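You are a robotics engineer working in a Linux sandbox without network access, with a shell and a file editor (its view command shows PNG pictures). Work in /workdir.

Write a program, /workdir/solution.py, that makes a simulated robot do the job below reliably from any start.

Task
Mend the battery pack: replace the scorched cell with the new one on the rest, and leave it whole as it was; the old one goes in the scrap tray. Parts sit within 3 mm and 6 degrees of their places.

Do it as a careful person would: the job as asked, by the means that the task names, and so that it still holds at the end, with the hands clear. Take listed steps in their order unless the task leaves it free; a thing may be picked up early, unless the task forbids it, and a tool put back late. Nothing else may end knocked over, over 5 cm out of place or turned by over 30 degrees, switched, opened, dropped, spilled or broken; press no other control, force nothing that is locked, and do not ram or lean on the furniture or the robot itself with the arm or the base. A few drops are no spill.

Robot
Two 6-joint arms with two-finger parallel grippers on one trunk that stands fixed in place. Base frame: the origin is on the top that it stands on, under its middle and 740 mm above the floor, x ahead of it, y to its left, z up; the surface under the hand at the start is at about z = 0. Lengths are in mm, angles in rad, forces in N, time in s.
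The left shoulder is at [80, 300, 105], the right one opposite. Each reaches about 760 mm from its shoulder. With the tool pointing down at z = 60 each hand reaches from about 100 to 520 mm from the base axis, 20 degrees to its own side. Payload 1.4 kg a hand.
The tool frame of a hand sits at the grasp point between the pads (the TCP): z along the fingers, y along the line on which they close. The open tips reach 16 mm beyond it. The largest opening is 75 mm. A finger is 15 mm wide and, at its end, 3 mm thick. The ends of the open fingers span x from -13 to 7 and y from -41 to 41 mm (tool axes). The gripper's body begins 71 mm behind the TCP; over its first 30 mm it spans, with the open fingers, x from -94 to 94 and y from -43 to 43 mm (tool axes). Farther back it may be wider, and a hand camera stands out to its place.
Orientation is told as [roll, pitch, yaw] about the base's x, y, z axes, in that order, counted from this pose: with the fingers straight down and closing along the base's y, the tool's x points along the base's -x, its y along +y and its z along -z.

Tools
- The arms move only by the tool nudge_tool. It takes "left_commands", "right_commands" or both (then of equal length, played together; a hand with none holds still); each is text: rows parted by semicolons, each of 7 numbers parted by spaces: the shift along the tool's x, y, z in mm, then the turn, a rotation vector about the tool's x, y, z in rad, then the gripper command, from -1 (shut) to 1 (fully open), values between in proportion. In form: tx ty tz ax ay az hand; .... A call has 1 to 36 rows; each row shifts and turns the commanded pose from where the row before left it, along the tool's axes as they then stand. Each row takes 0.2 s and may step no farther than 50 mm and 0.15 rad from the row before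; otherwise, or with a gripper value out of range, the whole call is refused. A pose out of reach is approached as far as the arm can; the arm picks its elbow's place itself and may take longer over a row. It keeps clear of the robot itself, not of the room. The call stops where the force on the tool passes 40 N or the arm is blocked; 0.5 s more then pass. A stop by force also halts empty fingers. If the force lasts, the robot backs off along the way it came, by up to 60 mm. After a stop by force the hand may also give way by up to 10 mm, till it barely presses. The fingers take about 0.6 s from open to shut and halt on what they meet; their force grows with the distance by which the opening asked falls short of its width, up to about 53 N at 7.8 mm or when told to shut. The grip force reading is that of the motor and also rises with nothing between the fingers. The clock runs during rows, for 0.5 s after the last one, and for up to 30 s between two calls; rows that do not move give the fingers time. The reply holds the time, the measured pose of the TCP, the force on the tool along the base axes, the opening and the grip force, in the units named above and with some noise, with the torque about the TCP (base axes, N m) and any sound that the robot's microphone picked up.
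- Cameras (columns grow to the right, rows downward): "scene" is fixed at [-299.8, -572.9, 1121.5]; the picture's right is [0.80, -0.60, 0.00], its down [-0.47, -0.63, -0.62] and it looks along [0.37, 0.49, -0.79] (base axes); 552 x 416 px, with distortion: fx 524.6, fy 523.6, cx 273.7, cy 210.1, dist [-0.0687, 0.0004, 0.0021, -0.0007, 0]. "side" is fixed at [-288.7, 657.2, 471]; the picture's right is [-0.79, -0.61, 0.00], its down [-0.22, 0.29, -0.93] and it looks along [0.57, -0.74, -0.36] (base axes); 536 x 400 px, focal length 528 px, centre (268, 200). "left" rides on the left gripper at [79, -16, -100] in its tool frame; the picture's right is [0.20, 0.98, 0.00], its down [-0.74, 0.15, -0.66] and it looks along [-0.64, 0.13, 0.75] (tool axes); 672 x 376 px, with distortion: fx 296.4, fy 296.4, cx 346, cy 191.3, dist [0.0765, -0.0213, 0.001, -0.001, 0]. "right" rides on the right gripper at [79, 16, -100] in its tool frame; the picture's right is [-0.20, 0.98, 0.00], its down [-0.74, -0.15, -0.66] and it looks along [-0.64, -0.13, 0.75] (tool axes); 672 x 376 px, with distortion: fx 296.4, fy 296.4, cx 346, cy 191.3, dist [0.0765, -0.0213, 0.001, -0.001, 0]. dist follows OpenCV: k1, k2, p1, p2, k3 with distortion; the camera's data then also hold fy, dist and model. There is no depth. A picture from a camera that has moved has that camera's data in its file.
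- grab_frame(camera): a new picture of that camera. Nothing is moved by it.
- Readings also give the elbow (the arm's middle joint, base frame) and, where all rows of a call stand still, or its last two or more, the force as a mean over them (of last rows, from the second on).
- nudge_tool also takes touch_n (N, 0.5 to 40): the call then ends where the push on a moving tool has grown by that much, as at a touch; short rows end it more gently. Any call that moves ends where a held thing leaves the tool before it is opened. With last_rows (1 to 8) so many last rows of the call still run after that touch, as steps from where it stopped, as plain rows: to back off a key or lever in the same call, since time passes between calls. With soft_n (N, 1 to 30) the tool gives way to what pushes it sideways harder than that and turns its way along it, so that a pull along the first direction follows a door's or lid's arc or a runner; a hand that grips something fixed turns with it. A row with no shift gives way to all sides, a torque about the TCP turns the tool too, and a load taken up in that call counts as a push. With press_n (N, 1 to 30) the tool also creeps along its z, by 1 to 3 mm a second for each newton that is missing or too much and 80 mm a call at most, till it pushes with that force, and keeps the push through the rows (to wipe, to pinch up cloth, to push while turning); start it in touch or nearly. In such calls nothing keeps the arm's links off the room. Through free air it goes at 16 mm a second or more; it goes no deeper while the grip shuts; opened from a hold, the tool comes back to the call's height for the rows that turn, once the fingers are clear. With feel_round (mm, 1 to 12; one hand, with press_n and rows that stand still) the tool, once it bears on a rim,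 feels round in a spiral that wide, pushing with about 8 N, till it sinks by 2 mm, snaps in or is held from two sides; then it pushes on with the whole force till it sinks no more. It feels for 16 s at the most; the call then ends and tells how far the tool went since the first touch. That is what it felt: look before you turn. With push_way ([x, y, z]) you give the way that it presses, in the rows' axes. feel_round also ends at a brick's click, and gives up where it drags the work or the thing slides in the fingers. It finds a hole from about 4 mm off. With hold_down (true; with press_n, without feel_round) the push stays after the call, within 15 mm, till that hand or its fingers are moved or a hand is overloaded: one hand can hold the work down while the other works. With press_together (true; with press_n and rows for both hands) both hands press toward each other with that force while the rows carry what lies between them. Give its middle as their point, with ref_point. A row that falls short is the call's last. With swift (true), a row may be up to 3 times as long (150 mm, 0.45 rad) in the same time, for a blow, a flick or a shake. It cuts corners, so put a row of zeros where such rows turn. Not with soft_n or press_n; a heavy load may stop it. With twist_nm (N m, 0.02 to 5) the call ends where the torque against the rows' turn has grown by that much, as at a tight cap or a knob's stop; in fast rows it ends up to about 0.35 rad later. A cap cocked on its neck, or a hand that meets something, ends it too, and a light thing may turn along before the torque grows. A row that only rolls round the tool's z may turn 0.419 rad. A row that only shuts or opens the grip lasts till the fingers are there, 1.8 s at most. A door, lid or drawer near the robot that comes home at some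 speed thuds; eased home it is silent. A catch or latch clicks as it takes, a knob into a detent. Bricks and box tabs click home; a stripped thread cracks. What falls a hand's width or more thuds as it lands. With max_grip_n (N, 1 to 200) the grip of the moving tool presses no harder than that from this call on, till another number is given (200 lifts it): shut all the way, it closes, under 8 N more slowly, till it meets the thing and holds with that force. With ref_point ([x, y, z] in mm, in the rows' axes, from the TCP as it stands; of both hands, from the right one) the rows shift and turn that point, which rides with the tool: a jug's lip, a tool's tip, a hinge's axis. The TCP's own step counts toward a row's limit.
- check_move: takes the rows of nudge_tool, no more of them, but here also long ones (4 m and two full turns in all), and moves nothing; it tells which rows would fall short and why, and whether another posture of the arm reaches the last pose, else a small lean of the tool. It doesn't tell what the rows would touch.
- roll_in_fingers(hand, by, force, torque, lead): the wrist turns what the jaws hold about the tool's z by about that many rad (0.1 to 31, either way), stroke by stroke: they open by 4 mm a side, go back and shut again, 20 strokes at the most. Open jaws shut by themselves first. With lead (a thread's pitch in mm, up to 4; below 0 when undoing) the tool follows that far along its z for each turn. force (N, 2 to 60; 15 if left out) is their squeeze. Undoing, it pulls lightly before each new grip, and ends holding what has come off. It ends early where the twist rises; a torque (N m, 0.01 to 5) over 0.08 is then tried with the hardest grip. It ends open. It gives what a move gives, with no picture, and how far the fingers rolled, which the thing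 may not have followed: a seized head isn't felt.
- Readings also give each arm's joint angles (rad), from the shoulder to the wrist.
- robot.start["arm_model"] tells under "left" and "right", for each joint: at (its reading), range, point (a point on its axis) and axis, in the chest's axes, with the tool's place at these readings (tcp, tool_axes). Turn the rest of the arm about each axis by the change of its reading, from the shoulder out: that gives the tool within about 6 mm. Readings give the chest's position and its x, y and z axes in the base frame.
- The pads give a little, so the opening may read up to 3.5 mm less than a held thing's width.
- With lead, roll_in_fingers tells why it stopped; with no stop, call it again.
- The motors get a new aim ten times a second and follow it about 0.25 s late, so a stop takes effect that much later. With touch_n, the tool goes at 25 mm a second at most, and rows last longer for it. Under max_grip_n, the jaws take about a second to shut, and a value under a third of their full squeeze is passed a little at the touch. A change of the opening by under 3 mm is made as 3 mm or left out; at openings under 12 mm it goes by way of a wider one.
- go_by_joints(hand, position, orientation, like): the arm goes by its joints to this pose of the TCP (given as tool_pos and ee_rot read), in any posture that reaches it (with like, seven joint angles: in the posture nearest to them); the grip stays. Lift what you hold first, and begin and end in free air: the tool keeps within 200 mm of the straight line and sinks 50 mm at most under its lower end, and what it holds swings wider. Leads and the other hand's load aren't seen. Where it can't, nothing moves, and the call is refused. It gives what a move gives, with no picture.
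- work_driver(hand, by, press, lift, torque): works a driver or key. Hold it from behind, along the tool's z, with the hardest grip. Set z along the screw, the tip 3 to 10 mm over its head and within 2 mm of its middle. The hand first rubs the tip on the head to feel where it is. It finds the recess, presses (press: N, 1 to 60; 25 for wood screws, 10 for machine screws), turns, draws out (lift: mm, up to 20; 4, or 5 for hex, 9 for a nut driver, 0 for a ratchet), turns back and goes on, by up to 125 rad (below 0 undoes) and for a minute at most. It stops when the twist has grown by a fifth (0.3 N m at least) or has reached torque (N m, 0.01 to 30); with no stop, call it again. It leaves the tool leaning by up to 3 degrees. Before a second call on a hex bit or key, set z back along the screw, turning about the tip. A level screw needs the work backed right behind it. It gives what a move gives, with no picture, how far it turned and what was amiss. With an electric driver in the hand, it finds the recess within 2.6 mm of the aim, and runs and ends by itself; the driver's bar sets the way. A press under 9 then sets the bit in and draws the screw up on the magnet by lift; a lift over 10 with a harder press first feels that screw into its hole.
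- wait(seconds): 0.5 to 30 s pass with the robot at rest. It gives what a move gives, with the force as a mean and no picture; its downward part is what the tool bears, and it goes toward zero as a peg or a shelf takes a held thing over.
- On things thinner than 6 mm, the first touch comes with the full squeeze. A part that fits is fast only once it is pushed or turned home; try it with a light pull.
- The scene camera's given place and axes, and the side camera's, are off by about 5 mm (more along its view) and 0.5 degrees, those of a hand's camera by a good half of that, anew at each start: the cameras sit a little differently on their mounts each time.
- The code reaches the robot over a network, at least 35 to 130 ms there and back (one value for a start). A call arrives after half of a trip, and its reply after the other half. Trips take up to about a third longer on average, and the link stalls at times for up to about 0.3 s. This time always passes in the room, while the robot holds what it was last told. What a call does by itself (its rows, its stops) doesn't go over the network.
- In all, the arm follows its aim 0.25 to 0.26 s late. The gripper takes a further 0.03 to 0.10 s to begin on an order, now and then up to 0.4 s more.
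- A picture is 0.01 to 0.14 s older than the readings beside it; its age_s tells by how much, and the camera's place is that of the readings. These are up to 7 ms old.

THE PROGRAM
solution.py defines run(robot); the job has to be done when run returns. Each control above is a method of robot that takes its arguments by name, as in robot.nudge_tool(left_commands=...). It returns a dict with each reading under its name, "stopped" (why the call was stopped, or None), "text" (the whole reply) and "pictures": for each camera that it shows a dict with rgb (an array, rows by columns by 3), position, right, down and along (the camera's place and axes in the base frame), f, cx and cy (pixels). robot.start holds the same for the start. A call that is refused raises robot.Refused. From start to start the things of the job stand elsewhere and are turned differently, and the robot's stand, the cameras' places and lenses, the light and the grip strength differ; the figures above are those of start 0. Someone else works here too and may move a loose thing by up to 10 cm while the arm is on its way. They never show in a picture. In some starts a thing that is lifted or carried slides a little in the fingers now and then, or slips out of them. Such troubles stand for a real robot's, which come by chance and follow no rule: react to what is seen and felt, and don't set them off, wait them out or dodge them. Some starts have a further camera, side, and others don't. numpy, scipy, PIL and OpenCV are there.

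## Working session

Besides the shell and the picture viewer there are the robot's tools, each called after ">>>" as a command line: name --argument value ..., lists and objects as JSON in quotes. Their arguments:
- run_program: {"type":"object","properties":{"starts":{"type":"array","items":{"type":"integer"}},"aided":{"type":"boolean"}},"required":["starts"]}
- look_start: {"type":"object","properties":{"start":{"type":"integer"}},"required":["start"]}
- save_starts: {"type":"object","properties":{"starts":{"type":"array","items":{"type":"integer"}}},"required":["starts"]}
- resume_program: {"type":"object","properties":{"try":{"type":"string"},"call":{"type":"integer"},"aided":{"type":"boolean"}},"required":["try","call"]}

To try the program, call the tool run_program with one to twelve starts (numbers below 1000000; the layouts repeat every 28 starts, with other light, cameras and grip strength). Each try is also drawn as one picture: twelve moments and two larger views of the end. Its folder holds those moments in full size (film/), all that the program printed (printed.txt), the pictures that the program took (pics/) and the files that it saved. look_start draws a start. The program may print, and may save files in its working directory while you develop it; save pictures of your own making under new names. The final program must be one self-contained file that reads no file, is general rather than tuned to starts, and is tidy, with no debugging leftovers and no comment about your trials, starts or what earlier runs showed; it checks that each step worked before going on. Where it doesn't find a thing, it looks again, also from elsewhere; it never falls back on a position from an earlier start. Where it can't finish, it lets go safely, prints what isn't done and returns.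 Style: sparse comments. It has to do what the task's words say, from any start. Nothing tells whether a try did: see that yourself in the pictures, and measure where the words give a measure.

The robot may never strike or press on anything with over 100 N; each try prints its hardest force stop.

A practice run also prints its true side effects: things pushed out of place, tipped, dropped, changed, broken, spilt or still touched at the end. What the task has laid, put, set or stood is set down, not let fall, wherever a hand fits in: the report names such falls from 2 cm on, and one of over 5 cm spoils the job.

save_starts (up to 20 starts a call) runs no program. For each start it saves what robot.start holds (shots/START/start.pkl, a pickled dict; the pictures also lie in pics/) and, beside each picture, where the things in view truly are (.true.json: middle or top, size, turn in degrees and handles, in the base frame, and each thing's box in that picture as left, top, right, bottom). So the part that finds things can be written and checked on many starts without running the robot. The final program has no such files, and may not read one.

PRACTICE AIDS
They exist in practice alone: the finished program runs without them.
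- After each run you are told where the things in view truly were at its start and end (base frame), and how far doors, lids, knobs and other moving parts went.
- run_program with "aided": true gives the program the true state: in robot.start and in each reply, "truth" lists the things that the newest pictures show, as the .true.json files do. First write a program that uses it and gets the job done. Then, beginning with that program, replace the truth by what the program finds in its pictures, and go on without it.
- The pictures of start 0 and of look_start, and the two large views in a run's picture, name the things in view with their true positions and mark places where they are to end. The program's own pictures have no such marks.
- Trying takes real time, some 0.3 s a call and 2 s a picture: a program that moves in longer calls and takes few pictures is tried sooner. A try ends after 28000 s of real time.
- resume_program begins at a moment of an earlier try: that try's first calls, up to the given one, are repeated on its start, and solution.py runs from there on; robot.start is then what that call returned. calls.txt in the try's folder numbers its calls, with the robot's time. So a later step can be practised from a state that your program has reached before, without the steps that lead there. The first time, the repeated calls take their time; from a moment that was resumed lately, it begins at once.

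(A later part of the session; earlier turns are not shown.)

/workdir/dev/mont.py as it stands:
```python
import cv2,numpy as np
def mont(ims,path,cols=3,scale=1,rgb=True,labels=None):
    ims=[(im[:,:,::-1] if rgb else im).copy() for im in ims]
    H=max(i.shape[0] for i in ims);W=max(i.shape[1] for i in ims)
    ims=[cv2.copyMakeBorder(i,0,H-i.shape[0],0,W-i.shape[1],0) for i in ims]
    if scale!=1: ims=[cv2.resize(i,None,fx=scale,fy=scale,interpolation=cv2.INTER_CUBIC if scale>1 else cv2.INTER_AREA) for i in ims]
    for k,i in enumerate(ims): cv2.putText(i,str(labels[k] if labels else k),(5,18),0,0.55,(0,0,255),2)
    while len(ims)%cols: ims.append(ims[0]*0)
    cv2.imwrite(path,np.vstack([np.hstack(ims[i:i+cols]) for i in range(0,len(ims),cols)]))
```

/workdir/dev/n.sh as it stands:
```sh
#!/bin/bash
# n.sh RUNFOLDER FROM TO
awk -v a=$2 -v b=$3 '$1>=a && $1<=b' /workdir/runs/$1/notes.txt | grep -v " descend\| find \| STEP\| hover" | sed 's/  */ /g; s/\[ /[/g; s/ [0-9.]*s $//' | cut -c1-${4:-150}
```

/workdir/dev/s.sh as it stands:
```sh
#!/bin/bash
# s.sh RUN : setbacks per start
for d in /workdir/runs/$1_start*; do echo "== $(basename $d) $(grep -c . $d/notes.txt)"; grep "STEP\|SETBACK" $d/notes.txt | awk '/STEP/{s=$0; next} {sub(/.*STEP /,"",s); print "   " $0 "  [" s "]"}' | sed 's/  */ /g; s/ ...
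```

```bash
cd /workdir; cat src/e_scene.py; cat src/d_parts.py
```

```text
# ---------------------------------------------------------------- keeping track of things

ON_TABLE = np.array([60, 60, 0.2, 1e-3, 1e-3, 0.5])
LAID = np.array([3, 3, 0.3, 2e-3, 2e-3, 0.05])
ASKEW = np.array([60, 60, 10, 0.15, 0.15, 0.5])
SEATED = np.array([0.2, 0.2, 0.2, 2e-3, 1e-3, 1e-3])
IN_HAND = np.array([0.6, 0.4, 0.6, 0.008, 0.014, 0.008])
SLID = np.array([3, 1, 6, 0.03, 0.12, 0.05])
SWELLING = 0.4
FINGER_EDGES = np.array([[(7, 2.45, 11), (7.1, 6.15, -11.3)], [(7.05, 5.8, -11.3), (6.8, 20.2, -45)],
                         [(-35.3, 0, -25), (-13.9, 0, 5)]])
GAINS = np.diag([0, 0.9, 1.5, 1.2, 1.5, 1.5, 1.5, 0]) - 0.5
GAINS[HIDDEN], GAINS[:, TABLE], GAINS[TABLE], GAINS[:, HIDDEN] = 0.3, -1, 0, 0
GAINS[DARK, WHITE], GAINS[RED, BROWN] = 0, 0.6
CELL_SIZE, MAP_CORNER = 5, np.array([-150, -750])
MAP = np.moveaxis(np.mgrid[:220, :300, :1], 0, -1)[:, :, 0] * CELL_SIZE + [*MAP_CORNER, 0]


def on_map(layer, points):
    index = np.clip(np.round((points[..., :2] - MAP_CORNER) / CELL_SIZE).astype(int), 0, np.array(layer.shape) - 1)
    return layer[index[..., 0], index[..., 1]]


def distance_to(region):
    return ndimage.distance_transform_edt(~region) * CELL_SIZE if region.any() else np.full(region.shape, 1e3)


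def paint(canvas, points, colour):
    """Fills the outline of points, given in the camera's axes, in a picture of half the size."""
    if (points[:, 2] > 10).any():
        cv2.fillConvexPoly(canvas, cv2.convexHull(np.int32(project(points) * 4)), int(colour), shift=3)


class Scene:
    """One Kalman filter over the poses of all parts and the calibrations of both arms."""

    def __init__(self, arms):
        self.arms = arms
        rolls = [turn(X, a * np.pi / 2) for a in (0, 1, -1, 2)]
        self.shell = Part('pack', SHELL, (YELLOW, WHITE, TEAL), depth=1.5, handle=LID_SEAT, weight=2.5)
        self.plug = Part('connector', PLUG)
        self.contents = Part('cells not yet told apart', CONTENTS)
        self.lid = Part('lid', LID, (WHITE, DARK), rolls, depth=1.5)
        self.clips = [Part('clip', CLIP, (YELLOW,), rolls[:2] + rolls[3:] + [turn(Y, np.pi / 2)], depth=7)
                      for _ in range(2)]
        self.cells = [Part('cell', cell_solids(TEAL)) for _ in range(3)]
        self.old = Part('scorched cell', cell_solids(BROWN), (BROWN,), play=(1, 1, 20, 60, 60, 1), weight=0.45)
        self.new = Part('new cell', cell_solids(TEAL), (TEAL,), play=(1, 1, 20, 60, 60, 1), weight=0.45)
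        self.tray = Part('scrap tray', TRAY, (RED,), blur=3)
        self.parts = [self.shell, self.plug, self.contents, self.tray, *self.cells, self.old, self.new, self.lid,
                      *self.clips]
        size = 0
        for thing in arms + self.parts:
            thing.slot = slice(size, size + (30 if thing in arms else 6))
            size = thing.slot.stop
        self.zero = np.zeros(size)
        self.P = np.diag(np.r_[CALIBRATION_SPREAD, CALIBRATION_SPREAD, self.zero[60:]] ** 2)
        self.postures = {arm: arm.q for arm in arms}
        for part, seat in zip([self.lid] + self.clips, [LID_SEAT] + CLIP_SEATS):
            part.parent, part.local, part.seat = self.shell, seat, seat
            self.P[part.slot, part.slot] = np.diag((SEATED * (3 if part in self.clips else 1)) ** 2)
        self.bare, self.ever_bare, self.bulky = (np.zeros(MAP.shape[:2], bool) for _ in range(3))
        self.from_tall = distance_to(self.bulky)
        self.plug_votes, self.tight, self.target, self.failed = 0, False, None, []

    def pose(self, thing, x=None):
        x = self.zero if x is None else x
        if isinstance(thing, Part):
            return self.pose(thing.parent, x) @ thing.local @ twist(x[thing.slot])
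        return np.eye(4) if thing is None else thing.pose(change=x[thing.slot])

    def camera(self, view, x=None):
        arm, change = view.arm, (self.zero if x is None else x)[view.arm.slot]
        return arm.pose(view.q, view.gap, change) @ arm.mount @ twist((arm.calibration + change)[MOUNT])

    def known(self):
        return [part for part in self.parts if part.local is not None
                and not (isinstance(part.parent, Part) and part.parent.local is None)]

    def load(self, arm):
        return next((part for part in self.parts if part.parent is arm), None)

    def root(self, part):
        return part.parent if isinstance(part.parent, Part) else part

    def carrier(self, part):
        return self.root(part).parent

    def shake(self, part, size):
        """Allows for the part having slid on the table by about `size` mm."""
        self.P = self.loosened(part, size * np.array([1, 1, 0, 0, 0, 0.01]), np.eye(4))

    def family(self, root):
        return [root] + [part for part in self.parts if part.parent is root]

    @contextlib.contextmanager
    def supposing(self, part, parent, local):
        before, part.parent, part.local = (part.parent, part.local), parent, local
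        yield
        part.parent, part.local = before

    def loosened(self, part, spread, axes):
        """The covariance with the part's pose less sure by `spread`, given in those axes."""
        turned = np.kron(np.eye(2), self.pose(part)[:3, :3].T @ axes[:3, :3]) * spread
        P = self.P.copy()
        P[part.slot, part.slot] += turned @ turned.T
        return P

    def put(self, part, parent, local, spread):
        """Starts the part afresh at a pose in its parent, with a spread in the parent's axes."""
        part.parent, part.local, part.seen = parent, local, None
        self.P[part.slot] = self.P[:, part.slot] = 0
        self.P = self.loosened(part, spread, self.pose(parent))

    def hand_over(self, part, parent, spread):
        self.put(part, parent, inverse(self.pose(parent)) @ self.pose(part), spread)

    def commit(self, x, P):
        for arm in self.arms:
            arm.calibration = arm.calibration + x[arm.slot]
        for part in self.known():
            part.local = part.local @ twist(x[part.slot])
        self.P = (P + P.T) / 2

    def age(self, arm, q):
        """Lets the posture-bound joint errors fade with the way that the arm has gone."""
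        kept = 0.97 * np.exp(-norm(q - self.postures[arm]) / 0.6)
        self.postures[arm] = q
        rows = np.arange(len(self.zero))[arm.slot][DRIFT]
        arm.calibration[DRIFT] *= kept
        self.P[rows] *= kept
        self.P[:, rows] *= kept
        self.P[rows, rows] += (1 - kept ** 2) * CALIBRATION_SPREAD[DRIFT] ** 2

    def edges(self, view, parts, x):
        """Points on the parts' edges that should show as a change of colour: owner, place, normal, colours."""
        to_camera = inverse(self.camera(view, x))
        solids = [(part, solid, T, inverse(T)) for part in self.known() for T in [to_camera @ self.pose(part, x)]
                  for solid in part.solids]
        colours = np.array([TABLE] + [solid.colour for _, solid, _, _ in solids])
        rows = []
        for i, (part, solid, T, back) in enumerate(solids):
            if part in parts:
                points, ways = solid.edges(back[:3, 3])
                rows.append(np.c_[apply(T, points), ways @ T[:3, :3].T, np.full(len(points), i + 1)])
        rows = np.vstack(rows)
        rows = rows[(rows[:, 2] > 15) & (view.colour_at(project(rows[:, :3])) != HIDDEN)
                    & (apply(inverse(to_camera), rows[:, :3])[:, 2] > 4)]
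        normals = (project(rows[:, :3] + 0.1 * rows[:, 3:6]) - project(rows[:, :3]))[:, ::-1] * [1, -1]
        rows = np.c_[rows, normals / (norm(normals)[:, None] + 1e-12)]

        def beside(distance):
            ways = rays(project(rows[:, :3]) + np.reshape([-distance, distance], (2, 1, 1)) * rows[:, 7:])
            ways = ways.reshape(-1, 3).T
            depths = [solid.depths(back[:3, 3], back[:3, :3] @ ways) for _, solid, _, back in solids]
            return np.argmin([np.full(ways.shape[1], 1e9)] + depths, 0).reshape(2, -1).T

        met = beside(0.15)
        keep = (met == rows[:, 6:7]).any(1) & (colours[met[:, 0]] != colours[met[:, 1]])
        rows, sides = rows[keep], colours[met[keep]]
        keep = ((colours[beside(2.0)] == sides) & (sides != HIDDEN)).all(1)
        owners = np.array([solids[int(i) - 1][0] for i in rows[keep, 6]], object)
        return owners, rows[keep, :3], rows[keep, 7:], sides[keep]

    def sensitivity(self, view, owners, points, normals, x):
        """How each edge point moves along its normal, in pixels, with the filter's state."""
        camera = self.camera(view, x)
        slope = np.c_[normals, -np.sum(normals * points[:, :2], 1) / points[:, 2]] * FOCUS / points[:, 2:]
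        places = np.c_[apply(camera, points), np.ones(len(points))]
        levers = ((slope @ camera[:3, :3].T)[:, :, None] * places[:, None]).reshape(-1, 12)

        def motions(pose, slot):
            back = inverse(pose(x))
            return np.array([(pose(x + step) @ back - np.eye(4))[:3].ravel() / 1e-6
                             for step in np.eye(len(x))[slot] * 1e-6]).T

        J = np.zeros((len(points), len(x)))
        J[:, view.arm.slot] = -levers @ motions(lambda y: self.camera(view, y), view.arm.slot)
        for thing in self.arms + self.parts:
            moved = [part for part in self.parts if thing in (part, part.parent, self.carrier(part))] + [thing]
            rows = np.array([owner in moved for owner in owners])
            if rows.any():
                J[rows, thing.slot] += levers[rows] @ motions(lambda y: self.pose(thing, y), thing.slot)
        return J

    def fit(self, view, edges, P, x=None, widest=14.0):
        """Fits the state to the picture's edges. Gives state, information and each part's share of found edges."""
        x = self.zero if x is None else x
        for remaining in range(5, -1, -1):
            owners, points, normals, sides = edges(x)
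            if len(owners) < 10:
                return x, 0 * P, {}
            J = self.sensitivity(view, owners, points, normals, x)
            blur = np.array([getattr(owner, 'blur', 1.0) for owner in owners])
            spread = np.minimum(1.3 * np.sqrt(abs(np.sum(J @ P * J, 1))), widest)
            places, scores = view.crossings(project(points), normals, sides, int(2.5 * (spread + blur).max()))
            # The border between two colours may show a little to one side, alike all along.
            pairs = np.sort(sides) @ [8, 1]
            signs = (pairs[:, None] == np.unique(pairs)) * np.sign(np.diff(sides))
            step, moved = self.zero, 0 * blur
            for narrowing in np.geomspace(1, 0.25, 7):
                scale = np.maximum(spread * narrowing, 0.7 * blur)[:, None]
                shares = scores * np.exp(-0.5 * ((places - moved[:, None]) / scale) ** 2)
                shares /= (shares.sum(1, keepdims=True) + 0.1) * (2 * scale) ** 2
                weights, pulls = shares.sum(1), np.sum(shares * places, 1)
                shared = signs / (weights @ abs(signs) + SWELLING ** -2)
                K = J.T - (J.T * weights) @ signs @ shared.T
                H = K * weights @ J
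                step = np.linalg.solve(np.eye(len(x)) + P @ H, P @ (K @ pulls + H @ x)) - x
                moved = J @ step + shared @ ((pulls - weights * (J @ step)) @ signs)
            x = x + step
            if remaining == 0 or (spread.max() < 2.8 and abs(moved / blur).max() < 1.5):
                break
            widest = max(2.5, min(spread.max(), widest) / 2.5)
        found = ((abs(places - moved[:, None]) < 1.3 * blur[:, None]) & (scores > 0.2)).any(1)
        faint = (pairs == 8 * TABLE + DARK) & view.in_shadow(project(points)) | (pairs == 8 * DARK + BROWN)
        quality = {}
        for owner in {None, *owners}:
            rows = ((owners == owner) | (owner is None)) & (found | ~faint)
            if rows.sum() >= 10:
                expected, met = (normals[r].T @ normals[r] + 1.5 * np.eye(2) for r in (rows, rows & found))
                quality[owner] = np.linalg.eigvals(np.linalg.solve(expected, met)).real.min()
        return x, H, quality

    def accept(self, view, fitted, P):
        x, H, quality = fitted
        P = np.linalg.solve(np.eye(len(x)) + P @ H, P)
        # The linear model is off in proportion to the angles that are still unknown.
        self.commit(x, P + np.diag(P.diagonal()) * 2 * P.diagonal()[view.arm.slot][OFFSETS].max())
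        for part in self.parts:
            if quality.get(part, 0) > 0.45:
                part.seen = view
                if part.parent is self.shell:
                    self.shell.seen = view

    def finger_edges(self, view, x):
        to_camera = inverse(self.camera(view, x)) @ view.arm.pose(view.q, view.gap, x[view.arm.slot])
        lines = FINGER_EDGES[:3 if view.width > 20 else 2] + [0, view.width / 2, 0]
        lines = apply(to_camera, np.vstack([lines, lines[:, ::-1] * [1, -1, 1]]))
        points = np.linspace(lines[:, 0], lines[:, 1], 12)[1:-1].reshape(-1, 3)
        normals = np.tile(np.diff(project(lines), axis=1)[:, 0, ::-1] * [1, -1], (10, 1))
        normals /= norm(normals)[:, None]
        behind = view.colour_at(project(points) + 14 * normals)
        keep = (behind == TABLE) | (behind == WHITE)
        return np.full(keep.sum(), view.arm), points[keep], normals[keep], np.c_[0 * behind + DARK, behind][keep]

    def prepare(self, view):
        """Checks the camera's mount against the empty fingers, then blanks out both arms."""
        arm = view.arm
        if not self.load(arm):
            fitted = self.fit(view, lambda x: self.finger_edges(view, x), self.P)
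            if fitted[2].get(None, 0) > 0.6:
                self.accept(view, fitted, self.P)
        balls = arm.other.spheres()[0]
        balls[:, :3] = apply(inverse(self.camera(view)), balls[:, :3])
        tips = [inverse(arm.mount @ twist(change))[:3, 3] for change in (arm.calibration[MOUNT], np.zeros(6))]
        view.hide(balls, project(tips[0]) - project(tips[1]))

    def guesses(self, view, root):
        """Poses on the table at which the thing covers a blob of its colours well, the best first."""
        camera = self.camera(view)
        to_camera, colours = inverse(camera), view.colours[::2, ::2].copy()
        colours[(colours == TABLE) & ndimage.binary_dilation((colours != TABLE) & (colours != HIDDEN))] = HIDDEN
        shapes = [(part, solid.colour, solid.hull if part is root else apply(part.local, solid.hull))
                  for part in self.family(root) for solid in part.solids]
        for part in set(self.known()) - set(self.family(root)):
            for solid in part.solids:
                if solid.colour in root.marks:
                    paint(colours, apply(to_camera @ self.pose(part), solid.hull), HIDDEN)
        radius = norm(root.hull).max()

        def score(T, share=False):
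            canvas = np.zeros_like(colours)
            for _, colour, hull in shapes:
                paint(canvas, apply(to_camera @ T, hull), colour)
            gains = GAINS[canvas[canvas > 0], colours[canvas > 0]]
            return gains.sum() / (len(gains) + 10 if share else 1)

        def climb(best, T):
            for size in (16, 16, 8, 8, 4, 2):
                for step in (shift(size), shift(y=size), turn(Z, 0.7 * size / radius)):
                    for move in (step, inverse(step)):
                        upright = shift(*T[:3, 3]) @ turn(Z, heading(T))
                        moved = upright @ move @ inverse(upright) @ T
                        best, T = max((best, T), (score(moved), moved), key=lambda option: option[0])
            return best, T

        blobs = []
        for colour in root.marks:
            _, _, stats, centres = cv2.connectedComponentsWithStats(np.uint8(colours == colour))
            for area, centre in zip(stats[1:, 4], centres[1:]):
                way = camera[:3, :3] @ rays(2 * centre)
                area *= (2 * (camera[2, 3] - 15) / way[2] / FOCUS) ** 2
                if way[2] < -0.25 and 120 < area < 6 * radius ** 2:
                    blobs.append((area * GAINS[colour, colour], colour, way))
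        turns = np.arange(-np.pi, np.pi, min(0.4, 12 / radius))
        if root.local is not None and radius > 50:
            turns = heading(root.local) + turns[abs(turns) < np.pi / 2]
        found = []
        for rest, (_, colour, way) in itertools.product(root.rests, sorted(blobs, key=lambda b: -b[0])[:5]):
            options = []
            for part in {part for part, shade, _ in shapes if shade == colour}:
                anchor = np.vstack([hull for p, shade, hull in shapes if p is part and shade == colour]).mean(0)
                for angle in turns:
                    T = turn(Z, angle) @ root.resting(rest)
                    point = apply(T, anchor)
                    T = shift(*(camera[:3, 3] + way * (point[2] - camera[2, 3]) / way[2] - point)) @ T
                    options.append((score(T), T))
            found += [climb(*option) for option in sorted(options, key=lambda option: -option[0])[:2]]
        found = [(score(T, True), T) for _, T in sorted(found, key=lambda option: -option[0])[:4]]
        return [option for option in found if option[0] > 0.15]

    def track(self, view, root, insist):
        """Follows a thing and what sits in it; if it has moved and is wanted, finds it anew."""
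        def edges(x):
            return self.edges(view, self.family(root), x)

        def attempt(P, x=None):
            fitted = self.fit(view, edges, P, x)
            if fitted[2].get(None, 0) > 0.55:
                self.accept(view, fitted, P)
                return True

        def starts():
            lying = ASKEW if root.dropped else ON_TABLE * root.play
            if before is not None:
                yield before, SLID if root.parent else lying
            if root.parent is None:
                root.local = before
                yield from ((T, lying) for _, T in self.guesses(view, root))

        before, sure = root.local, self.P.copy()
        if before is not None and attempt(sure) or not insist:
            return
        for start, spread in starts():
            self.put(root, root.parent, start, spread)
            x, H, quality = fitted = self.fit(view, edges, self.P, widest=9)
            if quality.get(None, 0) > 0.62:
                if before is not None:
                    change = x.copy()
                    change[root.slot] = offset(before, start @ twist(x[root.slot]))
                    x = np.linalg.solve(np.eye(len(x)) + sure @ H, sure @ H @ change)
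                    root.local = before
                    if change @ H @ (change - x) < 50 and attempt(sure, x):
                        return
                root.local = start
                return self.accept(view, fitted, self.P)
        root.local, self.P = before, sure

    def observe(self, view, wanted=()):
        """Takes in a picture that has just been taken."""
        self.age(view.arm, view.q)
        self.prepare(view)
        if self.load(view.arm):
            self.P = self.loosened(self.load(view.arm), IN_HAND / 4, view.arm.pose())
        for part in sorted(self.parts, key=lambda part: part.parent is not view.arm):
            if not isinstance(part.parent, Part) and (part in wanted or part.local is not None):
                self.track(view, part, part in wanted or part.parent is view.arm)
        if self.shell.seen is view and self.plug.local is None:
            self.seek_plug(view)

    def shares(self, view, xs, ys, z):
        """The share of each colour in a level patch, given in the pack's frame."""
        points = apply(inverse(self.camera(view)) @ self.pose(self.shell), list(itertools.product(xs, ys, [z])))
        return np.bincount(view.colour_at(project(points)), minlength=HIDDEN + 1) / len(points)

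    def seek_plug(self, view):
        """The connector is on that side of the pack which shows its contacts rather than bare table."""
        sides = self.shares(view, range(-15, 16), (23, 26), 9) - self.shares(view, range(-15, 16), (-23, -26), 9)
        self.plug_votes += 2 * sides[YELLOW] - sides[TABLE]
        if abs(self.plug_votes) > 2:
            self.put(self.plug, self.shell, turn(Z, np.pi * (self.plug_votes < 0)), SEATED)

    def chart(self, view):
        """Notes where the view shows bare table, and where something large."""
        camera = self.camera(view)
        points = apply(inverse(camera), MAP)
        steepness = camera[2, 3] / norm(points)
        colours = np.where((points[..., 2] > 30) & (steepness > 0.3), view.colour_at(project(points)), HIDDEN)
        patches, _ = ndimage.label(ndimage.binary_opening(colours == TABLE, np.ones((3, 3))))
        bare = (patches > 0) & (np.bincount(patches.ravel())[patches] > 300)
        taken = ndimage.binary_opening(~bare & (colours != HIDDEN), np.ones((2, 2)))
        self.bare = self.bare & ~(taken & (steepness > 0.65)) | bare
        self.ever_bare |= bare
        pale = taken & (colours != RED) & (colours != BROWN)
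        self.bulky |= (distance_to(distance_to(~pale) > 45) < 65) & pale
        tall = self.bulky & ~self.ever_bare & (self.distances(self.known()) > 40)
        self.from_tall = distance_to(tall) - distance_to(~tall)

    def distances(self, parts):
        """The map of distances to those of the parts that are not carried."""
        covered = np.zeros(MAP.shape[:2], np.uint8)
        for part in parts:
            if not self.carrier(part):
                corners = (apply(self.pose(part), part.hull)[:, :2] - MAP_CORNER) / CELL_SIZE
                cv2.fillConvexPoly(covered, cv2.convexHull(np.int32(np.round(corners[:, ::-1]))), 1)
        return distance_to(covered > 0)


# ---------------------------------------------------------------- parts

class Solid:
    """A box, or a rod along x, of one colour, with points and directions along its edges."""

    def __init__(self, colour, xs, ys, zs, rod=False):
        self.colour, self.rod = colour, rod
        self.low, self.high = np.sort(np.array([xs, ys, zs], float)).T
        self.middle, self.half = (self.low + self.high) / 2, (self.high - self.low) / 2
        self.hull = np.array(list(itertools.product(xs, ys, zs)) * 2, float)
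        points, ways = [], []
        if rod:
            angles = np.arange(16) * np.pi / 8
            ring = np.c_[0 * angles, np.cos(angles), np.sin(angles)]
            points = [[x, 0, 0] + self.middle * [0, 1, 1] + ring * self.half[1] for x in xs]
            ways = [np.cross([1, 0, 0], ring)] * 2
            self.hull = np.vstack(points)[::2]
        for axis in () if rod else np.flatnonzero(self.half > 1.4):
            for corner in self.hull[:8]:
                if corner[axis] == self.low[axis] and (self.half[Z] > 0.2 or corner[Z] == self.high[Z]):
                    points.append(self.along(corner, axis))
                    ways.append(0 * points[-1] + np.eye(3)[axis])
        self.points, self.ways = np.vstack(points), np.vstack(ways)

    def along(self, point, axis):
        count = int(2 * (2 * self.half[axis]) ** 0.65)
        line = np.tile(point, (count, 1))
        line[:, axis] = np.linspace(self.low[axis] + 1, self.high[axis] - 1, count)
        return line

    def edges(self, eye):
        _, y, z = eye - self.middle
        if not self.rod or np.hypot(y, z) <= self.half[1]:
            return self.points, self.ways
        angles = np.arctan2(z, y) + np.array([-1, 1]) * np.arccos(self.half[1] / np.hypot(y, z))
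        sides = np.vstack([self.along(self.middle + self.half * [0, np.cos(a), np.sin(a)], X) for a in angles])
        return np.vstack([self.points, sides]), np.vstack([self.ways, 0 * sides + [1, 0, 0]])

    def depths(self, eye, ways):
        """How far along each ray from the eye the solid is met."""
        ends = (np.array([self.low, self.high])[..., None] - eye[:, None]) / (ways + 1e-12)
        enter, leave = ends.min(0), ends.max(0)
        if self.rod:
            start, square = (eye - self.middle)[1:], ways[1] ** 2 + ways[2] ** 2 + 1e-12
            nearest = -(start @ ways[1:]) / square
            chord = nearest ** 2 - (start @ start - self.half[1] ** 2) / square
            chord = np.sign(chord) * np.sqrt(abs(chord))
            enter[1:], leave[1:] = nearest - chord, nearest + chord
        enter = enter.max(0)
        return np.where((enter <= leave.min(0)) & (enter > 0), enter, np.inf)


def both(half):
    return np.array([-half, half])


def cell_solids(colour):
    """The wrap, the red positive end, and the bare negative end, which looks like the table."""
    return [Solid(shade, xs, both(radius), both(radius), True)
            for shade, xs, radius in ((colour, (-32.4, 26), 8.8), (RED, (26, 32.5), 8.9), (TABLE, (-32.5, -31), 8.1))]


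SHELL = [Solid(DARK, both(148), both(17), (0, 5.8))] + [
    Solid(DARK, (142 * s, 145.5 * s), both(13.5), (0, 13.7)) for s in (-1, 1)] + [
    Solid(HIDDEN, (x - 4, x + 4), both(9.5), (2.5, 21.5), True) for x in range(-138, 139, 69)]
PLUG = [Solid(DARK, both(24.3), (17, 30), (0, 8.6)), Solid(YELLOW, both(17.5), (21.5, 30.8), (3, 9.6))]
LID = [Solid(DARK, both(148), both(17), both(9.5)), Solid(WHITE, both(35.3), both(12.25), (9.7, 9.72))]
CLIP = [Solid(YELLOW, both(9.15), both(20.45), (10.7, 13.3))] + [
    Solid(YELLOW, both(9.15), (17.3 * s, 20.45 * s), (-13, 13.3)) for s in (-1, 1)]
TRAY = [Solid(RED, both(57), both(42), (0, 4))] + [
    Solid(RED, xs, ys, (2, 28)) for s in (-1, 1)
    for xs, ys in (((57 * s, 60 * s), both(43)), (both(58), (42 * s, 45 * s)))]
LID_SEAT = shift(z=15.5)
CLIP_SEATS = [shift(x, 0, 15) for x in (-104, 104)]
BAYS = [shift(x, 0, 12) for x in (-103.5, -34.5, 34.5, 103.5)]
CONTENTS = [Solid(HIDDEN, both(136), both(8.7), (3.3, 20.7), True)] + [
    Solid(TEAL, bay[0, 3] + both(26), both(8.8), (3.2, 20.8), True) for bay in BAYS]


class Part:
    """A rigid thing whose parent is the table (None), another part or an arm."""

    def __init__(self, name, solids, marks=(), rests=(np.eye(4),), blur=1.0, play=1.0, depth=4.0,
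                 handle=np.eye(4), weight=0.0):
        self.name, self.solids, self.marks, self.rests = name, solids, marks, rests
        self.blur, self.play, self.depth, self.handle, self.weight = blur, np.array(play), depth, handle, weight
        self.parent = self.local = self.seen = self.seat = None
        self.round, self.dropped = solids[0].rod, False
        self.hull = np.vstack([solid.hull for solid in solids])

    def lowest(self, T):
        return apply(T, self.hull)[:, 2].min()

    def resting(self, T):
        """The pose T, moved up or down onto the table."""
        return raised(T, -self.lowest(T))

    def flat(self, T):
        """The pose T, tipped onto the nearest face and laid on the table."""
        up = T[:3, abs(T[2, :3]).argmax()]
        tip = Rotation.align_vectors([0, 0, np.sign(up[2])], up)[0].as_rotvec()
        return self.resting(shift(*T[:3, 3]) @ twist(np.r_[0, 0, 0, tip]) @ shift(*-T[:3, 3]) @ T)

    def width(self, grasp):
        return np.ptp(apply(inverse(grasp), self.hull)[:, 1])

    def ends(self):
        return np.outer([-1, 1], [self.hull[:, 0].max(), 0, 0])
```

```bash
cd /workdir; dev/s.sh 037 12 | grep -A13 start23; grep -n "SETBACK" runs/037_start23/notes.txt | head -12 | cut -c1-120; cat dev/rv.py | head -70
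```

```text
== 037_start23 295
 136 317.8 the right hand lost its load [take out the scorched cell]
 179 395.3 the fingers missed the new cell [put in the new cell]
 191 415.5 the fingers missed the new cell [put in the new cell]
 205 432.6 the fingers did not get round the new cell [put in the new cell]
 218 448.7 the fingers did not get round the new cell [put in the new cell]
 228 467.7 the fingers did not get round the new cell [put in the new cell]
 243 491.5 the fingers did not get round the new cell [put in the new cell]
 254 511.3 the fingers did not get round the new cell [put in the new cell]
 271 536.9 the fingers did not get round the new cell [put in the new cell]
19 19 
== 037_start24 323
 212 466.4 the clip has moved [put on a clip]
16 16 -21 -21 
142:136 317.8 SETBACK the right hand lost its load
188:179 395.3 SETBACK the fingers missed the new cell
205:191 415.5 SETBACK the fingers missed the new cell
221:205 432.6 SETBACK the fingers did not get round the new cell
235:218 448.7 SETBACK the fingers did not get round the new cell
249:228 467.7 SETBACK the fingers did not get round the new cell
263:243 491.5 SETBACK the fingers did not get round the new cell
277:254 511.3 SETBACK the fingers did not get round the new cell
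292:271 536.9 SETBACK the fingers did not get round the new cell
# helpers to look into a run
import sys,glob,pickle,os,time
sys.path.insert(0,'/workdir/dev')
for f in sorted(glob.glob('/workdir/src/[a-g]_*.py')): exec(compile(open(f).read(),f,'exec'))
exec(open('/workdir/dev/tail.py').read())
from mont import mont
np.set_printoptions(precision=2,suppress=True,linewidth=200)
def folder(run): return sorted(glob.glob('/workdir/runs/%s*'%run))[0]
def calls(run): return {n:(k,kw,out) for n,k,kw,out in pickle.load(open(folder(run)+'/calls.pkl','rb'))}
class Fake:
    class Refused(Exception): pass
    def __init__(s,st): s.start=st
def blank(run): R=Fake(pickle.load(open(folder(run)+'/start.pkl','rb'))); return Job(R)
def at_look(run,n):
    J=blank(run); st,name,pic,tr=pickle.load(gzip.open(folder(run)+'/look_%03d.pkl'%n,'rb')); thaw(st,J,J.robot); a=J.arms[name=='right']
    return J,J.scene,View(pic,a),tr
def at_step(run,n):
    J=blank(run); thaw(pickle.load(gzip.open(folder(run)+'/step_%03d.pkl'%n,'rb')),J,J.robot); return J
def ovs(run,ns,cols=2,sc=1): mont([cv2.imread(folder(run)+'/ov_%03d.jpg'%n)[...,::-1] for n in ns],'/workdir/v/a.png',cols,sc)
if __name__=='__main__' and len(sys.argv)>2: ns=eval(sys.argv[2]); ovs(sys.argv[1],ns,2 if len(ns)<=6 else 3,1 if len(ns)<=6 else .7)
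def extra(o): return [l[:330] for l in o['text'].split('\n') if not l.startswith(('left_','right_','chest','t:'))]
def replay(run):
    """aim (as the rows add up from the last known pose) and reading per call"""
    C=calls(run); J=blank(run)
    for n,(k,kw,o) in C.items():
        if k=='nudge_tool' or k=='go_by_joints': yield n,k,kw,o,J.arms[('right_commands' in kw) or kw.get('hand')=='right']
def truth_at(run,n,words=('cell','clip','batt','tray')):
    tr=pickle.load(gzip.open(folder(run)+'/look_%03d.pkl'%n,'rb'))[3] or []
    return [(t['name'],t['centre'],t.get('yaw'),t.get('tilt')) for t in tr if 'centre' in t and any(w in t['name'] for w in words)]
```

```bash
cd /workdir; dev/n.sh 037_start23 165 232 170; ls runs/037_start23 | grep ov_ | tr '\n' ' '
```

```text
165 368.1 look r scrap tray OK [2. -2.1 -0.5] [-0.3 -0.1 -0.1] scor 0.64; scra 0.95; lid 0.97; clip 1.00 0.3s sco(-2,-1,2|0)
166 370.7 settle True [-0.2 -1.5 -1.6] [0.6 0.4 0.2]
167 372.5 release right . T(249,-241,13|152,t0) .
168 374.9 grip r 31 30.8
170 377.0 look r scorched cell OK [-2.3 2.5 -0.2] [0. -0.1 0.6] scra 1.00; scor 0.66; lid 0.79 0.2s sco(0,-2,0|1)
170 377.0 pick new cell pack .
170 377.0 close_on right new cell T(0,4,12|2,t19) 30
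172 381.1 look r new cell OK [-1.2 2.7 -0.1] [0.4 0.1 0.1] pack+conn+cell+cell+cell 0.85; new 0.89 0.2s new(-7,3,0|1)
174 383.7 look r new cell OK [-0.1 0.2 0.3] [0.1 -0.1 0.1] pack+conn+cell+cell 0.84; new 0.75 0.2s new(-7,3,0|1)
176 386.1 settle True [0.6 0.4 2.4] [-0.5 0.1 0.1]
178 389.1 settle True [-0.2 -0.4 3.4] [-0.3 0. 0.1]
179 395.3 grip r 0 21.1
179 395.3 SETBACK the fingers missed the new cell
179 395.3 recover
179 395.3 withdraw
180 396.9 grip r 35 35.2
181 398.9 pick new cell pack .
181 398.9 close_on right new cell T(0,4,12|2,t19) 30
183 400.7 look r new cell OK [1.5 -3.4 2.4] [-0.7 -0.3 0.2] pack+conn+cell+cell+cell 0.91; new 0.78 0.3s new(-9,2,0|1)
185 402.6 look r new cell OK [-0.1 -0.3 -0. ] [0. 0. 0.1] pack+conn+cell+cell+cell 0.90; new 0.84 0.2s new(-9,2,0|1)
187 405.1 look r new cell OK [-1. -0.2 -0.6] [0.1 0. 0.1] pack+conn+cell+cell 0.89; new 0.74 0.2s new(-9,2,0|1)
188 406.5 settle True [-0.4 -0.1 -1.1] [0.1 -0.2 -0.1]
190 409.3 settle True [0.2 0.3 2.4] [-0.3 0. -0. ]
191 415.5 grip r 0 21.1
191 415.5 SETBACK the fingers missed the new cell
191 415.5 recover
191 415.5 withdraw
192 417.1 grip r 35 35.2
193 419.1 pick new cell pack .
193 419.1 close_on right new cell T(0,4,12|2,t19) 30
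195 420.7 look r new cell OK [1.3 -14.2 -7.3] [0.1 -0.7 0.4] pack+conn+cell+cell+cell 0.91; new 0.93 0.3s new(-9,3,-1|2)
197 422.8 look r new cell OK [-1.8 -0.4 -2.5] [0.3 1.3 -0.4] pack+conn+cell+cell 0.87; new 0.95; clip 1.00 0.2s new(-7,3,-2|1)
199 425.4 look r new cell OK [-0.9 -0.1 0.7] [-0.2 -0.3 0.1] conn+cell 0.86; new 0.98 0.2s new(-7,2,-2|1)
201 427.8 settle True [0.2 0.2 0.2] [0.2 0.1 0.1]
205 432.6 settle False [-1. -0.4 10.5] [-0.3 0.2 0.1]
205 432.6 SETBACK the fingers did not get round the new cell
205 432.6 recover
205 432.6 withdraw
206 434.8 pick new cell pack .
206 434.8 close_on right new cell T(0,4,12|2,t19) 30
208 436.5 look r new cell OK [0.4 -0.6 0.1] [-0.1 0.2 -0.1] pack+conn+cell+cell 0.89; new 0.85 0.3s new(-7,2,-2|1)
210 439.3 look r new cell OK [-0.8 -1.3 0.9] [-0.3 -0.2 0. ] cell 0.86; new 0.97 0.2s new(-8,1,-2|1)
214 443.7 settle True [-0. -0.1 -2.4] [0.5 -0.3 -0.3]
218 448.7 settle False [-1.1 0.1 9.7] [0. 0.4 -0.1]
218 448.7 SETBACK the fingers did not get round the new cell
218 448.7 recover
218 448.7 withdraw
219 450.9 pick new cell pack .
220 455.8 close_on left new cell T(4,-0,12|-0,t8) 39.8
222 459.6 look l new cell OK [0.5 -0.3 1.5] [0. 0. 0.1] conn+cell+cell 0.72; scra 1.00; scor 0.79; new 0.96; lid 0.85; clip 1.00 0.3s new(-7,1,-2|1)
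224 462.3 look l new cell OK [0. -0.3 0.6] [-0.2 -0.1 0. ] cell 1.00; scra 1.00; scor 1.00; new 0.94; lid 0.85; clip 0.98 0.2s new(-7,1,-1|1)
224 462.3 settle True [0.5 0.3 2.2] [-0.1 -0. 0.4]
228 467.7 settle False [-0.7 1.3 3.8] [0.1 0. 0. ]
228 467.7 SETBACK the fingers did not get round the new cell
228 467.7 recover
228 467.7 withdraw
229 469.8 pick new cell pack .
230 473.9 close_on right new cell T(0,4,12|2,t19) 30
232 478.5 look r new cell OK [0.8 0.2 -0.1] [0. 0.1 0.1] pack+conn+cell+cell 0.85; new 0.97 0.2s new(-7,1,-1|1)
ov_006.jpg ov_008.jpg ov_010.jpg ov_012.jpg ov_015.jpg ov_017.jpg ov_019.jpg ov_021.jpg ov_025.jpg ov_027.jpg ov_035.jpg ov_040.jpg ov_043.jpg ov_045.jpg ov_050.jpg ov_052.jpg ov_062.jpg ov_065.jpg ov_070.jpg ov_072.jpg ov_074.jpg ov_079.jpg ov_081.jpg ov_092.jpg ov_095.jpg ov_100.jpg ov_102.jpg ov_104.jpg ov_109.jpg ov_114.jpg ov_117.jpg ov_119.jpg ov_121.jpg ov_126.jpg ov_128.jpg ov_142.jpg ov_144.jpg ov_150.jpg ov_152.jpg ov_162.jpg ov_165.jpg ov_170.jpg ov_172.jpg ov_174.jpg ov_183.jpg ov_185.jpg ov_187.jpg ov_195.jpg ov_197.jpg ov_199.jpg ov_208.jpg ov_210.jpg ov_222.jpg ov_224.jpg ov_232.jpg ov_234.jpg ov_247.jpg ov_249.jpg ov_258.jpg ov_260.jpg ov_262.jpg 
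```

```bash
cd /workdir; cat src/f_plan.py
```

```text
# ---------------------------------------------------------------- planning

HOME = np.array([-0.1, -0.45, -0.55, 1.45, 0, 0])
FOLDED = np.array([0, -0.5, 0.2, 1.3, 0, 0])
COLUMNS = np.array([(0, 0, 50, 2000), (60, 300, 55, 150), (60, -300, 55, 150)])
RANDOM = np.random.default_rng(0)
TALL, CLUTTER, HOVER, UNFIT = 275, 28, 45, 100
FIRM, HARDEST = 27, 35


def mirrored(arm, q):
    return q * np.array([arm.side, 1, 1, 1, arm.side, arm.side])


def tool_at(lean=0.0, spin=0.0, depth=0.0):
    """The tool's pose when its fingertips reach about `depth` below the origin."""
    return shift(z=5 * abs(np.sin(lean))) @ turn(Y, lean) @ turn(Z, spin) @ DOWN @ shift(2, 0, depth - 16)


def tilt(T):
    return np.arccos(np.clip(-T[2, 2], -1, 1))


def backed(T, height):
    """The tool drawn back along its fingers till it is about that much higher."""
    return T @ shift(z=-height / max(-T[2, 2], 0.6))


def cheapest(options):
    return min(options, key=lambda option: option[0], default=(np.inf,))


def apart(first, second):
    """The smallest gap between two arms' spheres; the first may be a stack of postures."""
    gaps = norm(first[..., None, :3] - second[:, None, :, :3]) - first[..., None, 3] - second[:, None, :, 3]
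    return gaps.min((-1, -2, -3)) - 5


def from_columns(spheres):
    beside = norm(spheres[..., None, :2] - COLUMNS[:, :2]) - COLUMNS[:, 2]
    return (np.maximum(beside, spheres[..., 2:3] - COLUMNS[:, 3]) - spheres[..., 3:]).min()


def crowding(gaps):
    gaps = np.asarray(gaps)
    return np.exp(-gaps.clip(0) / 12) + (gaps < 0) * (UNFIT - gaps)


class Space:
    """Rates an arm's postures by how clear they are of the robot, of tall things and of the parts."""

    def __init__(self, scene, arm, width, touched=None, alone=False, without=None):
        self.scene, self.arm, self.width = scene, arm, width
        self.other = None if alone else arm.other.spheres()
        solids = [(part, solid) for part in scene.known() for solid in part.solids
                  if without not in (part, scene.root(part)) and not scene.carrier(part)]
        self.frames = np.array([inverse(scene.pose(p) @ shift(*s.middle)) for p, s in solids]).reshape(-1, 4, 4)
        self.halves = np.array([solid.half for _, solid in solids]).reshape(-1, 1, 3)
        self.touched = [touched is not None and touched in (part, part.parent) for part, _ in solids]

    def cost(self, q, working=False):
        """In work the fingers may be at the table and at the touched thing; else all stays above the clutter."""
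        if q is None or joint_room(q) < 0:
            return 10 * UNFIT
        whole, load = self.arm.spheres(q, self.width), self.scene.load(self.arm)
        if load and not working:
            points = apply(self.arm.pose(q) @ load.local, np.vstack([solid.points[::5] for solid in load.solids]))
            whole = np.hstack([whole[:, :-3], [np.c_[points, 0 * points[:, 0]]] * 2, whole[:, -3:]])
        centres, heights, radii = whole[0, :-3, :3], whole[0, :-3, 2], whole[0, :-3, 3]
        local = centres @ self.frames[:, :3, :3].transpose(0, 2, 1) + self.frames[:, None, :3, 3]
        to_parts = norm((abs(local) - self.halves).clip(0)) - radii
        to_floor = heights - radii - (0 if working else CLUTTER)
        if working:
            to_parts[self.touched, :len(FINGER) * 2] += 30
            to_floor[[0, 1, len(FINGER), len(FINGER) + 1]] += 30
        # Tall things mostly slope away, so coming over their foot is only discouraged.
        level = on_map(self.scene.from_tall, centres)
        above = np.minimum(heights - TALL, level + 200)
        upright, sloped = (np.maximum(gap, above) - radii for gap in (level, 0.94 * level + 0.3 * heights))
        gaps = [to_parts.min(initial=UNFIT), to_floor.min(), from_columns(whole[:, :-3]), sloped.min(),
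                150 * joint_room(q)]
        if self.other is not None:
            gaps.append(apart(whole, self.other))
        return crowding(gaps).sum() + np.logaddexp(0, -upright.min() / 15)

    def work(self, T, force=0, exits=(backed, raised)):
        """The cost of reaching T, pushing upward there with that force, and leaving by the exits."""
        q = self.arm.joints(T)
        cost = self.cost(q, True) + 2 * tilt(T) ** 2
        for arm, failed in self.scene.failed:
            cost += 3 * (arm is self.arm) * np.exp(-norm(offset(failed, T) / np.repeat([60, 0.25], 3)))
        if force and cost < UNFIT:
            allowed = np.clip(force, -HARDEST, HARDEST)
            aim, share = self.arm.pushing(q, allowed)
            gap = from_columns(self.arm.spheres(aim, self.width)[1, :-3])
            cost += min((force - share * allowed) ** 2 / 14, 20) + np.logaddexp(0, -gap / 4)
        for leave in exits:
            if cost < UNFIT / 2:
                cost += 0.5 * self.cost(self.arm.joints(leave(T, HOVER)))
        return cost if cost < UNFIT / 2 else np.inf

    def swept(self, T, recoil=0):
        """The room that the arm takes at T, on its way there, and when a pull of that force comes free."""
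        postures = [self.arm.joints(pose) for pose in (T, backed(T, HOVER))]
        if recoil:
            postures += [self.arm.pushing(postures[0], recoil)[0], self.arm.joints(raised(T, HOVER))]
        return np.hstack([self.arm.spheres(q, self.width) for q in postures])

    def leg(self, start, end, arch):
        """Joint waypoints that keep the tool's height even, but for an arch."""
        first, last = self.arm.pose(start)[:3, 3], self.arm.pose(end)[:3, 3]
        length = max(norm(last - first), 150 * abs(end - start).max())
        path = []
        for t in np.linspace(0, 1, int(length / 25) + 2)[1:-1]:
            q = start + (end - start) * t
            T = self.arm.pose(q)
            height = first[2] + (last[2] - first[2]) * t + min(arch, length / 5) * np.sin(np.pi * t) ** 0.5
            level = self.arm.joints(raised(T, height - T[2, 3]))
            path.append(q if level is None else level)
        return path + [end]

    def path(self, goal):
        """The direct way if it is clear, else one from two trees that grow out of both ends till they meet."""
        start = np.clip(self.arm.q, LOWER, UPPER)
        ends, limit = [(q, self.cost(q)) for q in (start, goal)], 1.2
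        if ends[1][1] > max(UNFIT, ends[0][1]):
            raise Setback('there is no room for the %s arm' % self.arm.name)

        def clear(q):
            return self.cost(q) < max([limit] + [cost + 0.4 for end, cost in ends if abs(q - end).max() < 0.35])

        def run(a, b, arch=0):
            return list(itertools.takewhile(clear, self.leg(a, b, arch)))

        def direct(a, b):
            legs = (run(a, b, arch) for arch in (15 if self.scene.load(self.arm) else 40, 0))
            return next((leg for leg in legs if leg and leg[-1] is b), None)

        route, trees = direct(start, goal), ([[start]], [[goal]])
        if route:
            return route
        for limit in np.geomspace(1.2, 3, 400):
            target = np.array([start, goal, FOLDED]).T @ RANDOM.dirichlet([0.4, 0.4, 0.15])
            target = np.clip(target + RANDOM.normal(0, RANDOM.uniform(0.05, 0.4), 6), LOWER, UPPER)
            met = []
            for tree in trees:
                branch = min(tree, key=lambda branch: norm(branch[-1] - target))
                leg = run(branch[-1], target)
                tree += [branch + leg[:n + 1] for n in range(len(leg))]
                met += [tree[-1]] if leg and leg[-1] is target else []
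            if len(met) == 2:
                stops, route = met[0] + met[1][-2::-1], [start]
                while len(stops) > 1:
                    legs = ((n, direct(stops[0], stops[n])) for n in range(len(stops) - 1, 1, -2))
                    n, leg = next((found for found in legs if found[1]), (1, stops[1:2]))
                    stops, route = stops[n:], route + leg
                return route[1:]
        raise Setback('the %s arm has no clear way' % self.arm.name)


def room_for(scene, part):
    """The map of distances to anything but bare table and the part itself."""
    own = scene.family(part)
    others = [other for other in scene.known() if other not in own]
    return np.minimum(distance_to(~scene.bare & (scene.distances(own) > 15)) + 15, scene.distances(others))


def free_spots(scene, part, near, stiffness=0.7):
    """Poses at which the part can lie on bare table, clear of everything, the nearest to a pose first."""
    room = room_for(scene, part)
    half = abs(part.hull).max(0)
    grid = MAP[MAP[:, 0, 0] > 90][::4, ::4].reshape(-1, 3)
    options = []
    for angle in np.arange(-np.pi, np.pi, np.pi / 8):
        T = part.resting(turn(Z, heading(near @ part.handle) + angle) @ inverse(part.handle))
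        axis = apply(T, np.linspace(-half, half, 11) * [1, 0, 0])
        gaps = on_map(room, grid[:, None] + axis).min(1) - half[1]
        costs = norm(grid - near[:3, 3]) / 150 + stiffness * abs(angle) + (60 - gaps).clip(0) / 12
        options += [(cost, shift(*spot) @ T) for cost, spot in zip(costs[gaps > 25], grid[gaps > 25])]
    return sorted(options, key=lambda option: option[0])


def varied(part, spots, gap, count):
    """The first spots that differ from each other by the gap."""
    chosen, ends = [], np.full((1, 2, 3), np.inf)
    for cost, spot in spots[:4000]:
        placed = apply(spot, part.ends())
        if len(chosen) < count and norm(ends - placed).max(1).min() > gap:
            chosen.append((cost, spot))
            ends = np.vstack([ends, [placed]])
    return chosen


def grasps(part):
    """Tool poses in the part's frame, each with the pose that the part then has in the hand."""
    free = part.round and part.parent is None
    for lean, spin in itertools.product(np.linspace(-0.7, 0.7, 11), (0, np.pi)):
        level = part.handle @ tool_at(lean, spin, part.depth)
        for roll in (0, -0.3, 0.3) if free else (0,):
            yield turn(X, roll) @ level, inverse(level)
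        if free:
            yield turn(Z, np.pi / 2) @ level, inverse(turn(Z, np.pi / 2) @ level)


def opening_for(part, grasp):
    narrow = part.round and (part.parent or abs(grasp[2, 1]) > 0.1)
    return min(part.width(grasp) + (13 if narrow else 22), 75)


def plan_place(scene, arm, part, local, base, seats):
    """The best of the seats in `base` for a part that lies so in the hand."""
    space = Space(scene, arm, part.width(inverse(local)) + 10, scene.shell, alone=True, without=part)
    if base is scene.shell and (abs(local[1, 1]) < 0.95 or local[2, 2] > -0.7):
        seats = ()
    force = -FIRM if base is scene.shell and part is not scene.lid else 0
    return cheapest((cost + space.work(scene.pose(base) @ seat @ inverse(local), force), seat) for cost, seat in seats)


def plan_pick(scene, part, pose, onward):
    """The best arm and grasp for the part at that pose, counting the cost of going on with it."""
    options = []
    for arm in scene.arms:
        space = Space(scene, arm, 0, scene.shell, alone=True, without=part)
        for grasp, local in grasps(part):
            space.width = opening_for(part, grasp)
            cost = space.work(pose @ grasp) + 4 * abs(grasp[2, 1]) + 3 * abs(local[1, 0])
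            if cost < UNFIT:
                options.append((cost + onward(arm, local), arm, grasp, local))
    return cheapest(options)


def grips_along(part, places):
    """Holds on a seated part, each as the part, the tool's pose in its frame and the opening on the way."""
    return [(part, shift(x) @ grasp, opening_for(part, grasp)) for x in places for grasp, _ in grasps(part)]


def presses_on(part, places):
    """Holds with the shut fingertips level across the top of a seated part."""
    top = part.hull[:, 2].max()
    return [(part, shift(x, 0, top) @ turn(Z, spin) @ turn(X, roll) @ tool_at(), 0) for x in places
            for roll in np.linspace(-0.5, 0.5, 7) for spin in (-1.9, -1.57, -1.2, 1.2, 1.57, 1.9)]


def holds_near(scene, seat):
    """Ways to hold the pack down against a pull at the seat, each with the push that it takes for each newton."""
    if scene.lid.parent is scene.shell:
        places = np.sign(seat) * np.arange(0, 66, 13)
        holds = grips_along(scene.lid, places) + presses_on(scene.lid, places)
    else:
        holds = [hold for cell in scene.cells
                 for hold in grips_along(cell, (-13, 0, 13)) + presses_on(cell, range(-20, 21, 10))]
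    for part, hold, opening in holds:
        place = apply(part.local @ hold, [0, 0, 12])[0]
        leverage = (148 + np.sign(seat - place) * seat) / (148 + np.sign(seat - place) * place)
        if leverage < 2 and (part.local @ hold)[0, 2] * np.sign(seat - place) > -0.1:
            yield leverage, (part, hold, opening)


def plan_pull(scene, part, onward=lambda arm, local: 0):
    """The arm and grasp that pull a part out of the pack, and how the other hand holds the pack down."""
    options, force = [], FIRM + 5 * scene.tight
    for puller in scene.arms:
        space, pulls, swept = Space(scene, puller, 0, scene.shell, alone=True), [], []
        for grasp, local in grasps(part):
            space.width = opening_for(part, grasp)
            cost = space.work(scene.pose(part) @ grasp, force)
            if cost < UNFIT:
                pulls.append((cost + onward(puller, local), puller, grasp, local))
                swept.append(space.swept(scene.pose(part) @ grasp, 0.85 * force))
        space, swept = Space(scene, puller.other, 0, scene.shell, alone=True), np.array(swept)
        for leverage, hold in holds_near(scene, part.local[0, 3]) if pulls else ():
            held, tool, space.width = hold
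            cost = space.work(scene.pose(held) @ tool, 5 - force * leverage, [backed])
            if cost + min(pull[0] for pull in pulls) < min(cheapest(options)[0], UNFIT):
                cost += leverage - 1 + (space.width == 0) * (2 if held.round else 0.5)
                near = crowding(apart(swept, space.swept(scene.pose(held) @ tool)))
                options = [cheapest(options + [(cost + pull[0] + 2 * n, *pull[1:], hold)
                                               for pull, n in zip(pulls, near)])]
    return cheapest(options)


def plan_bench(scene):
    """Poses of the pack at which both hands can work on it, with their costs; the first is where it lies."""
    pack, room, options = scene.shell, room_for(scene, scene.shell), []
    weights = np.array([0.15 + (clip.parent is pack) for clip in scene.clips])
    weights /= weights.sum()

    def awkward(spot):
        reach = norm(apply(spot, pack.ends() / 4)[:, None, :2] - COLUMNS[1:, :2]).max()
        return max(reach - 430, 0) / 30 + max(190 - spot[0, 3], 0) / 30

    spots = [(cost + awkward(spot), spot) for cost, spot in free_spots(scene, pack, shift(270) @ turn(Z, np.pi / 2), 1)
             if spot[1, 0] > 0.01]
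    for _, spot in [(0, pack.local)] + varied(pack, sorted(spots, key=lambda spot: spot[0]), 40, 70):
        cramped, pulls = (67 - on_map(room, apply(spot, np.linspace(*pack.ends(), 11))).min()).clip(0) / 25, []
        for clip in scene.clips:
            promising = cramped + weights.min() * sum(pulls) < cheapest(options)[0] + 2
            with scene.supposing(pack, None, spot), scene.supposing(clip, pack, clip.seat):
                pulls.append(plan_pull(scene, clip)[0] if promising else np.inf)
        options += [(cramped + weights @ pulls, spot), (cramped + weights @ pulls[::-1], spot @ turn(Z, np.pi))]
        if len(options) > 14 and cheapest(options)[0] < 3 + len(options) / 12:
            break
    least = min(cheapest(options)[0], UNFIT)
    return [(cost - least, spot) for cost, spot in options]


def plan_view(scene, point, avoid, across):
    """The best arm and posture for a look at a point: not from the places to avoid, and maybe across the pack."""
    options = []
    for arm in scene.arms:
        space = Space(scene, arm, 0, alone=True)
        for spin, lean, distance in itertools.product(np.arange(12) * np.pi / 6, (-0.3, 0, 0.3, 0.6), (100, 170)):
            T = shift(*point) @ turn(Z, spin) @ tool_at(lean) @ shift(30, 0, -distance)
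            eye, q = (T @ arm.mount)[:3, 3], arm.joints(T)
            cost = space.cost(q) + abs(lean) + distance / 200 + sum(3 * np.exp(-norm(eye - e) / 80) for e in avoid)
            if across:
                cost += 6 * max(0.55 - abs(scene.pose(scene.shell)[:3, 1] @ (eye - point)) / norm(eye - point), 0)
            if cost < UNFIT and not scene.load(arm):
                options.append((cost + 0.2 * norm(q - arm.q), arm, q))
    return cheapest(options)
```

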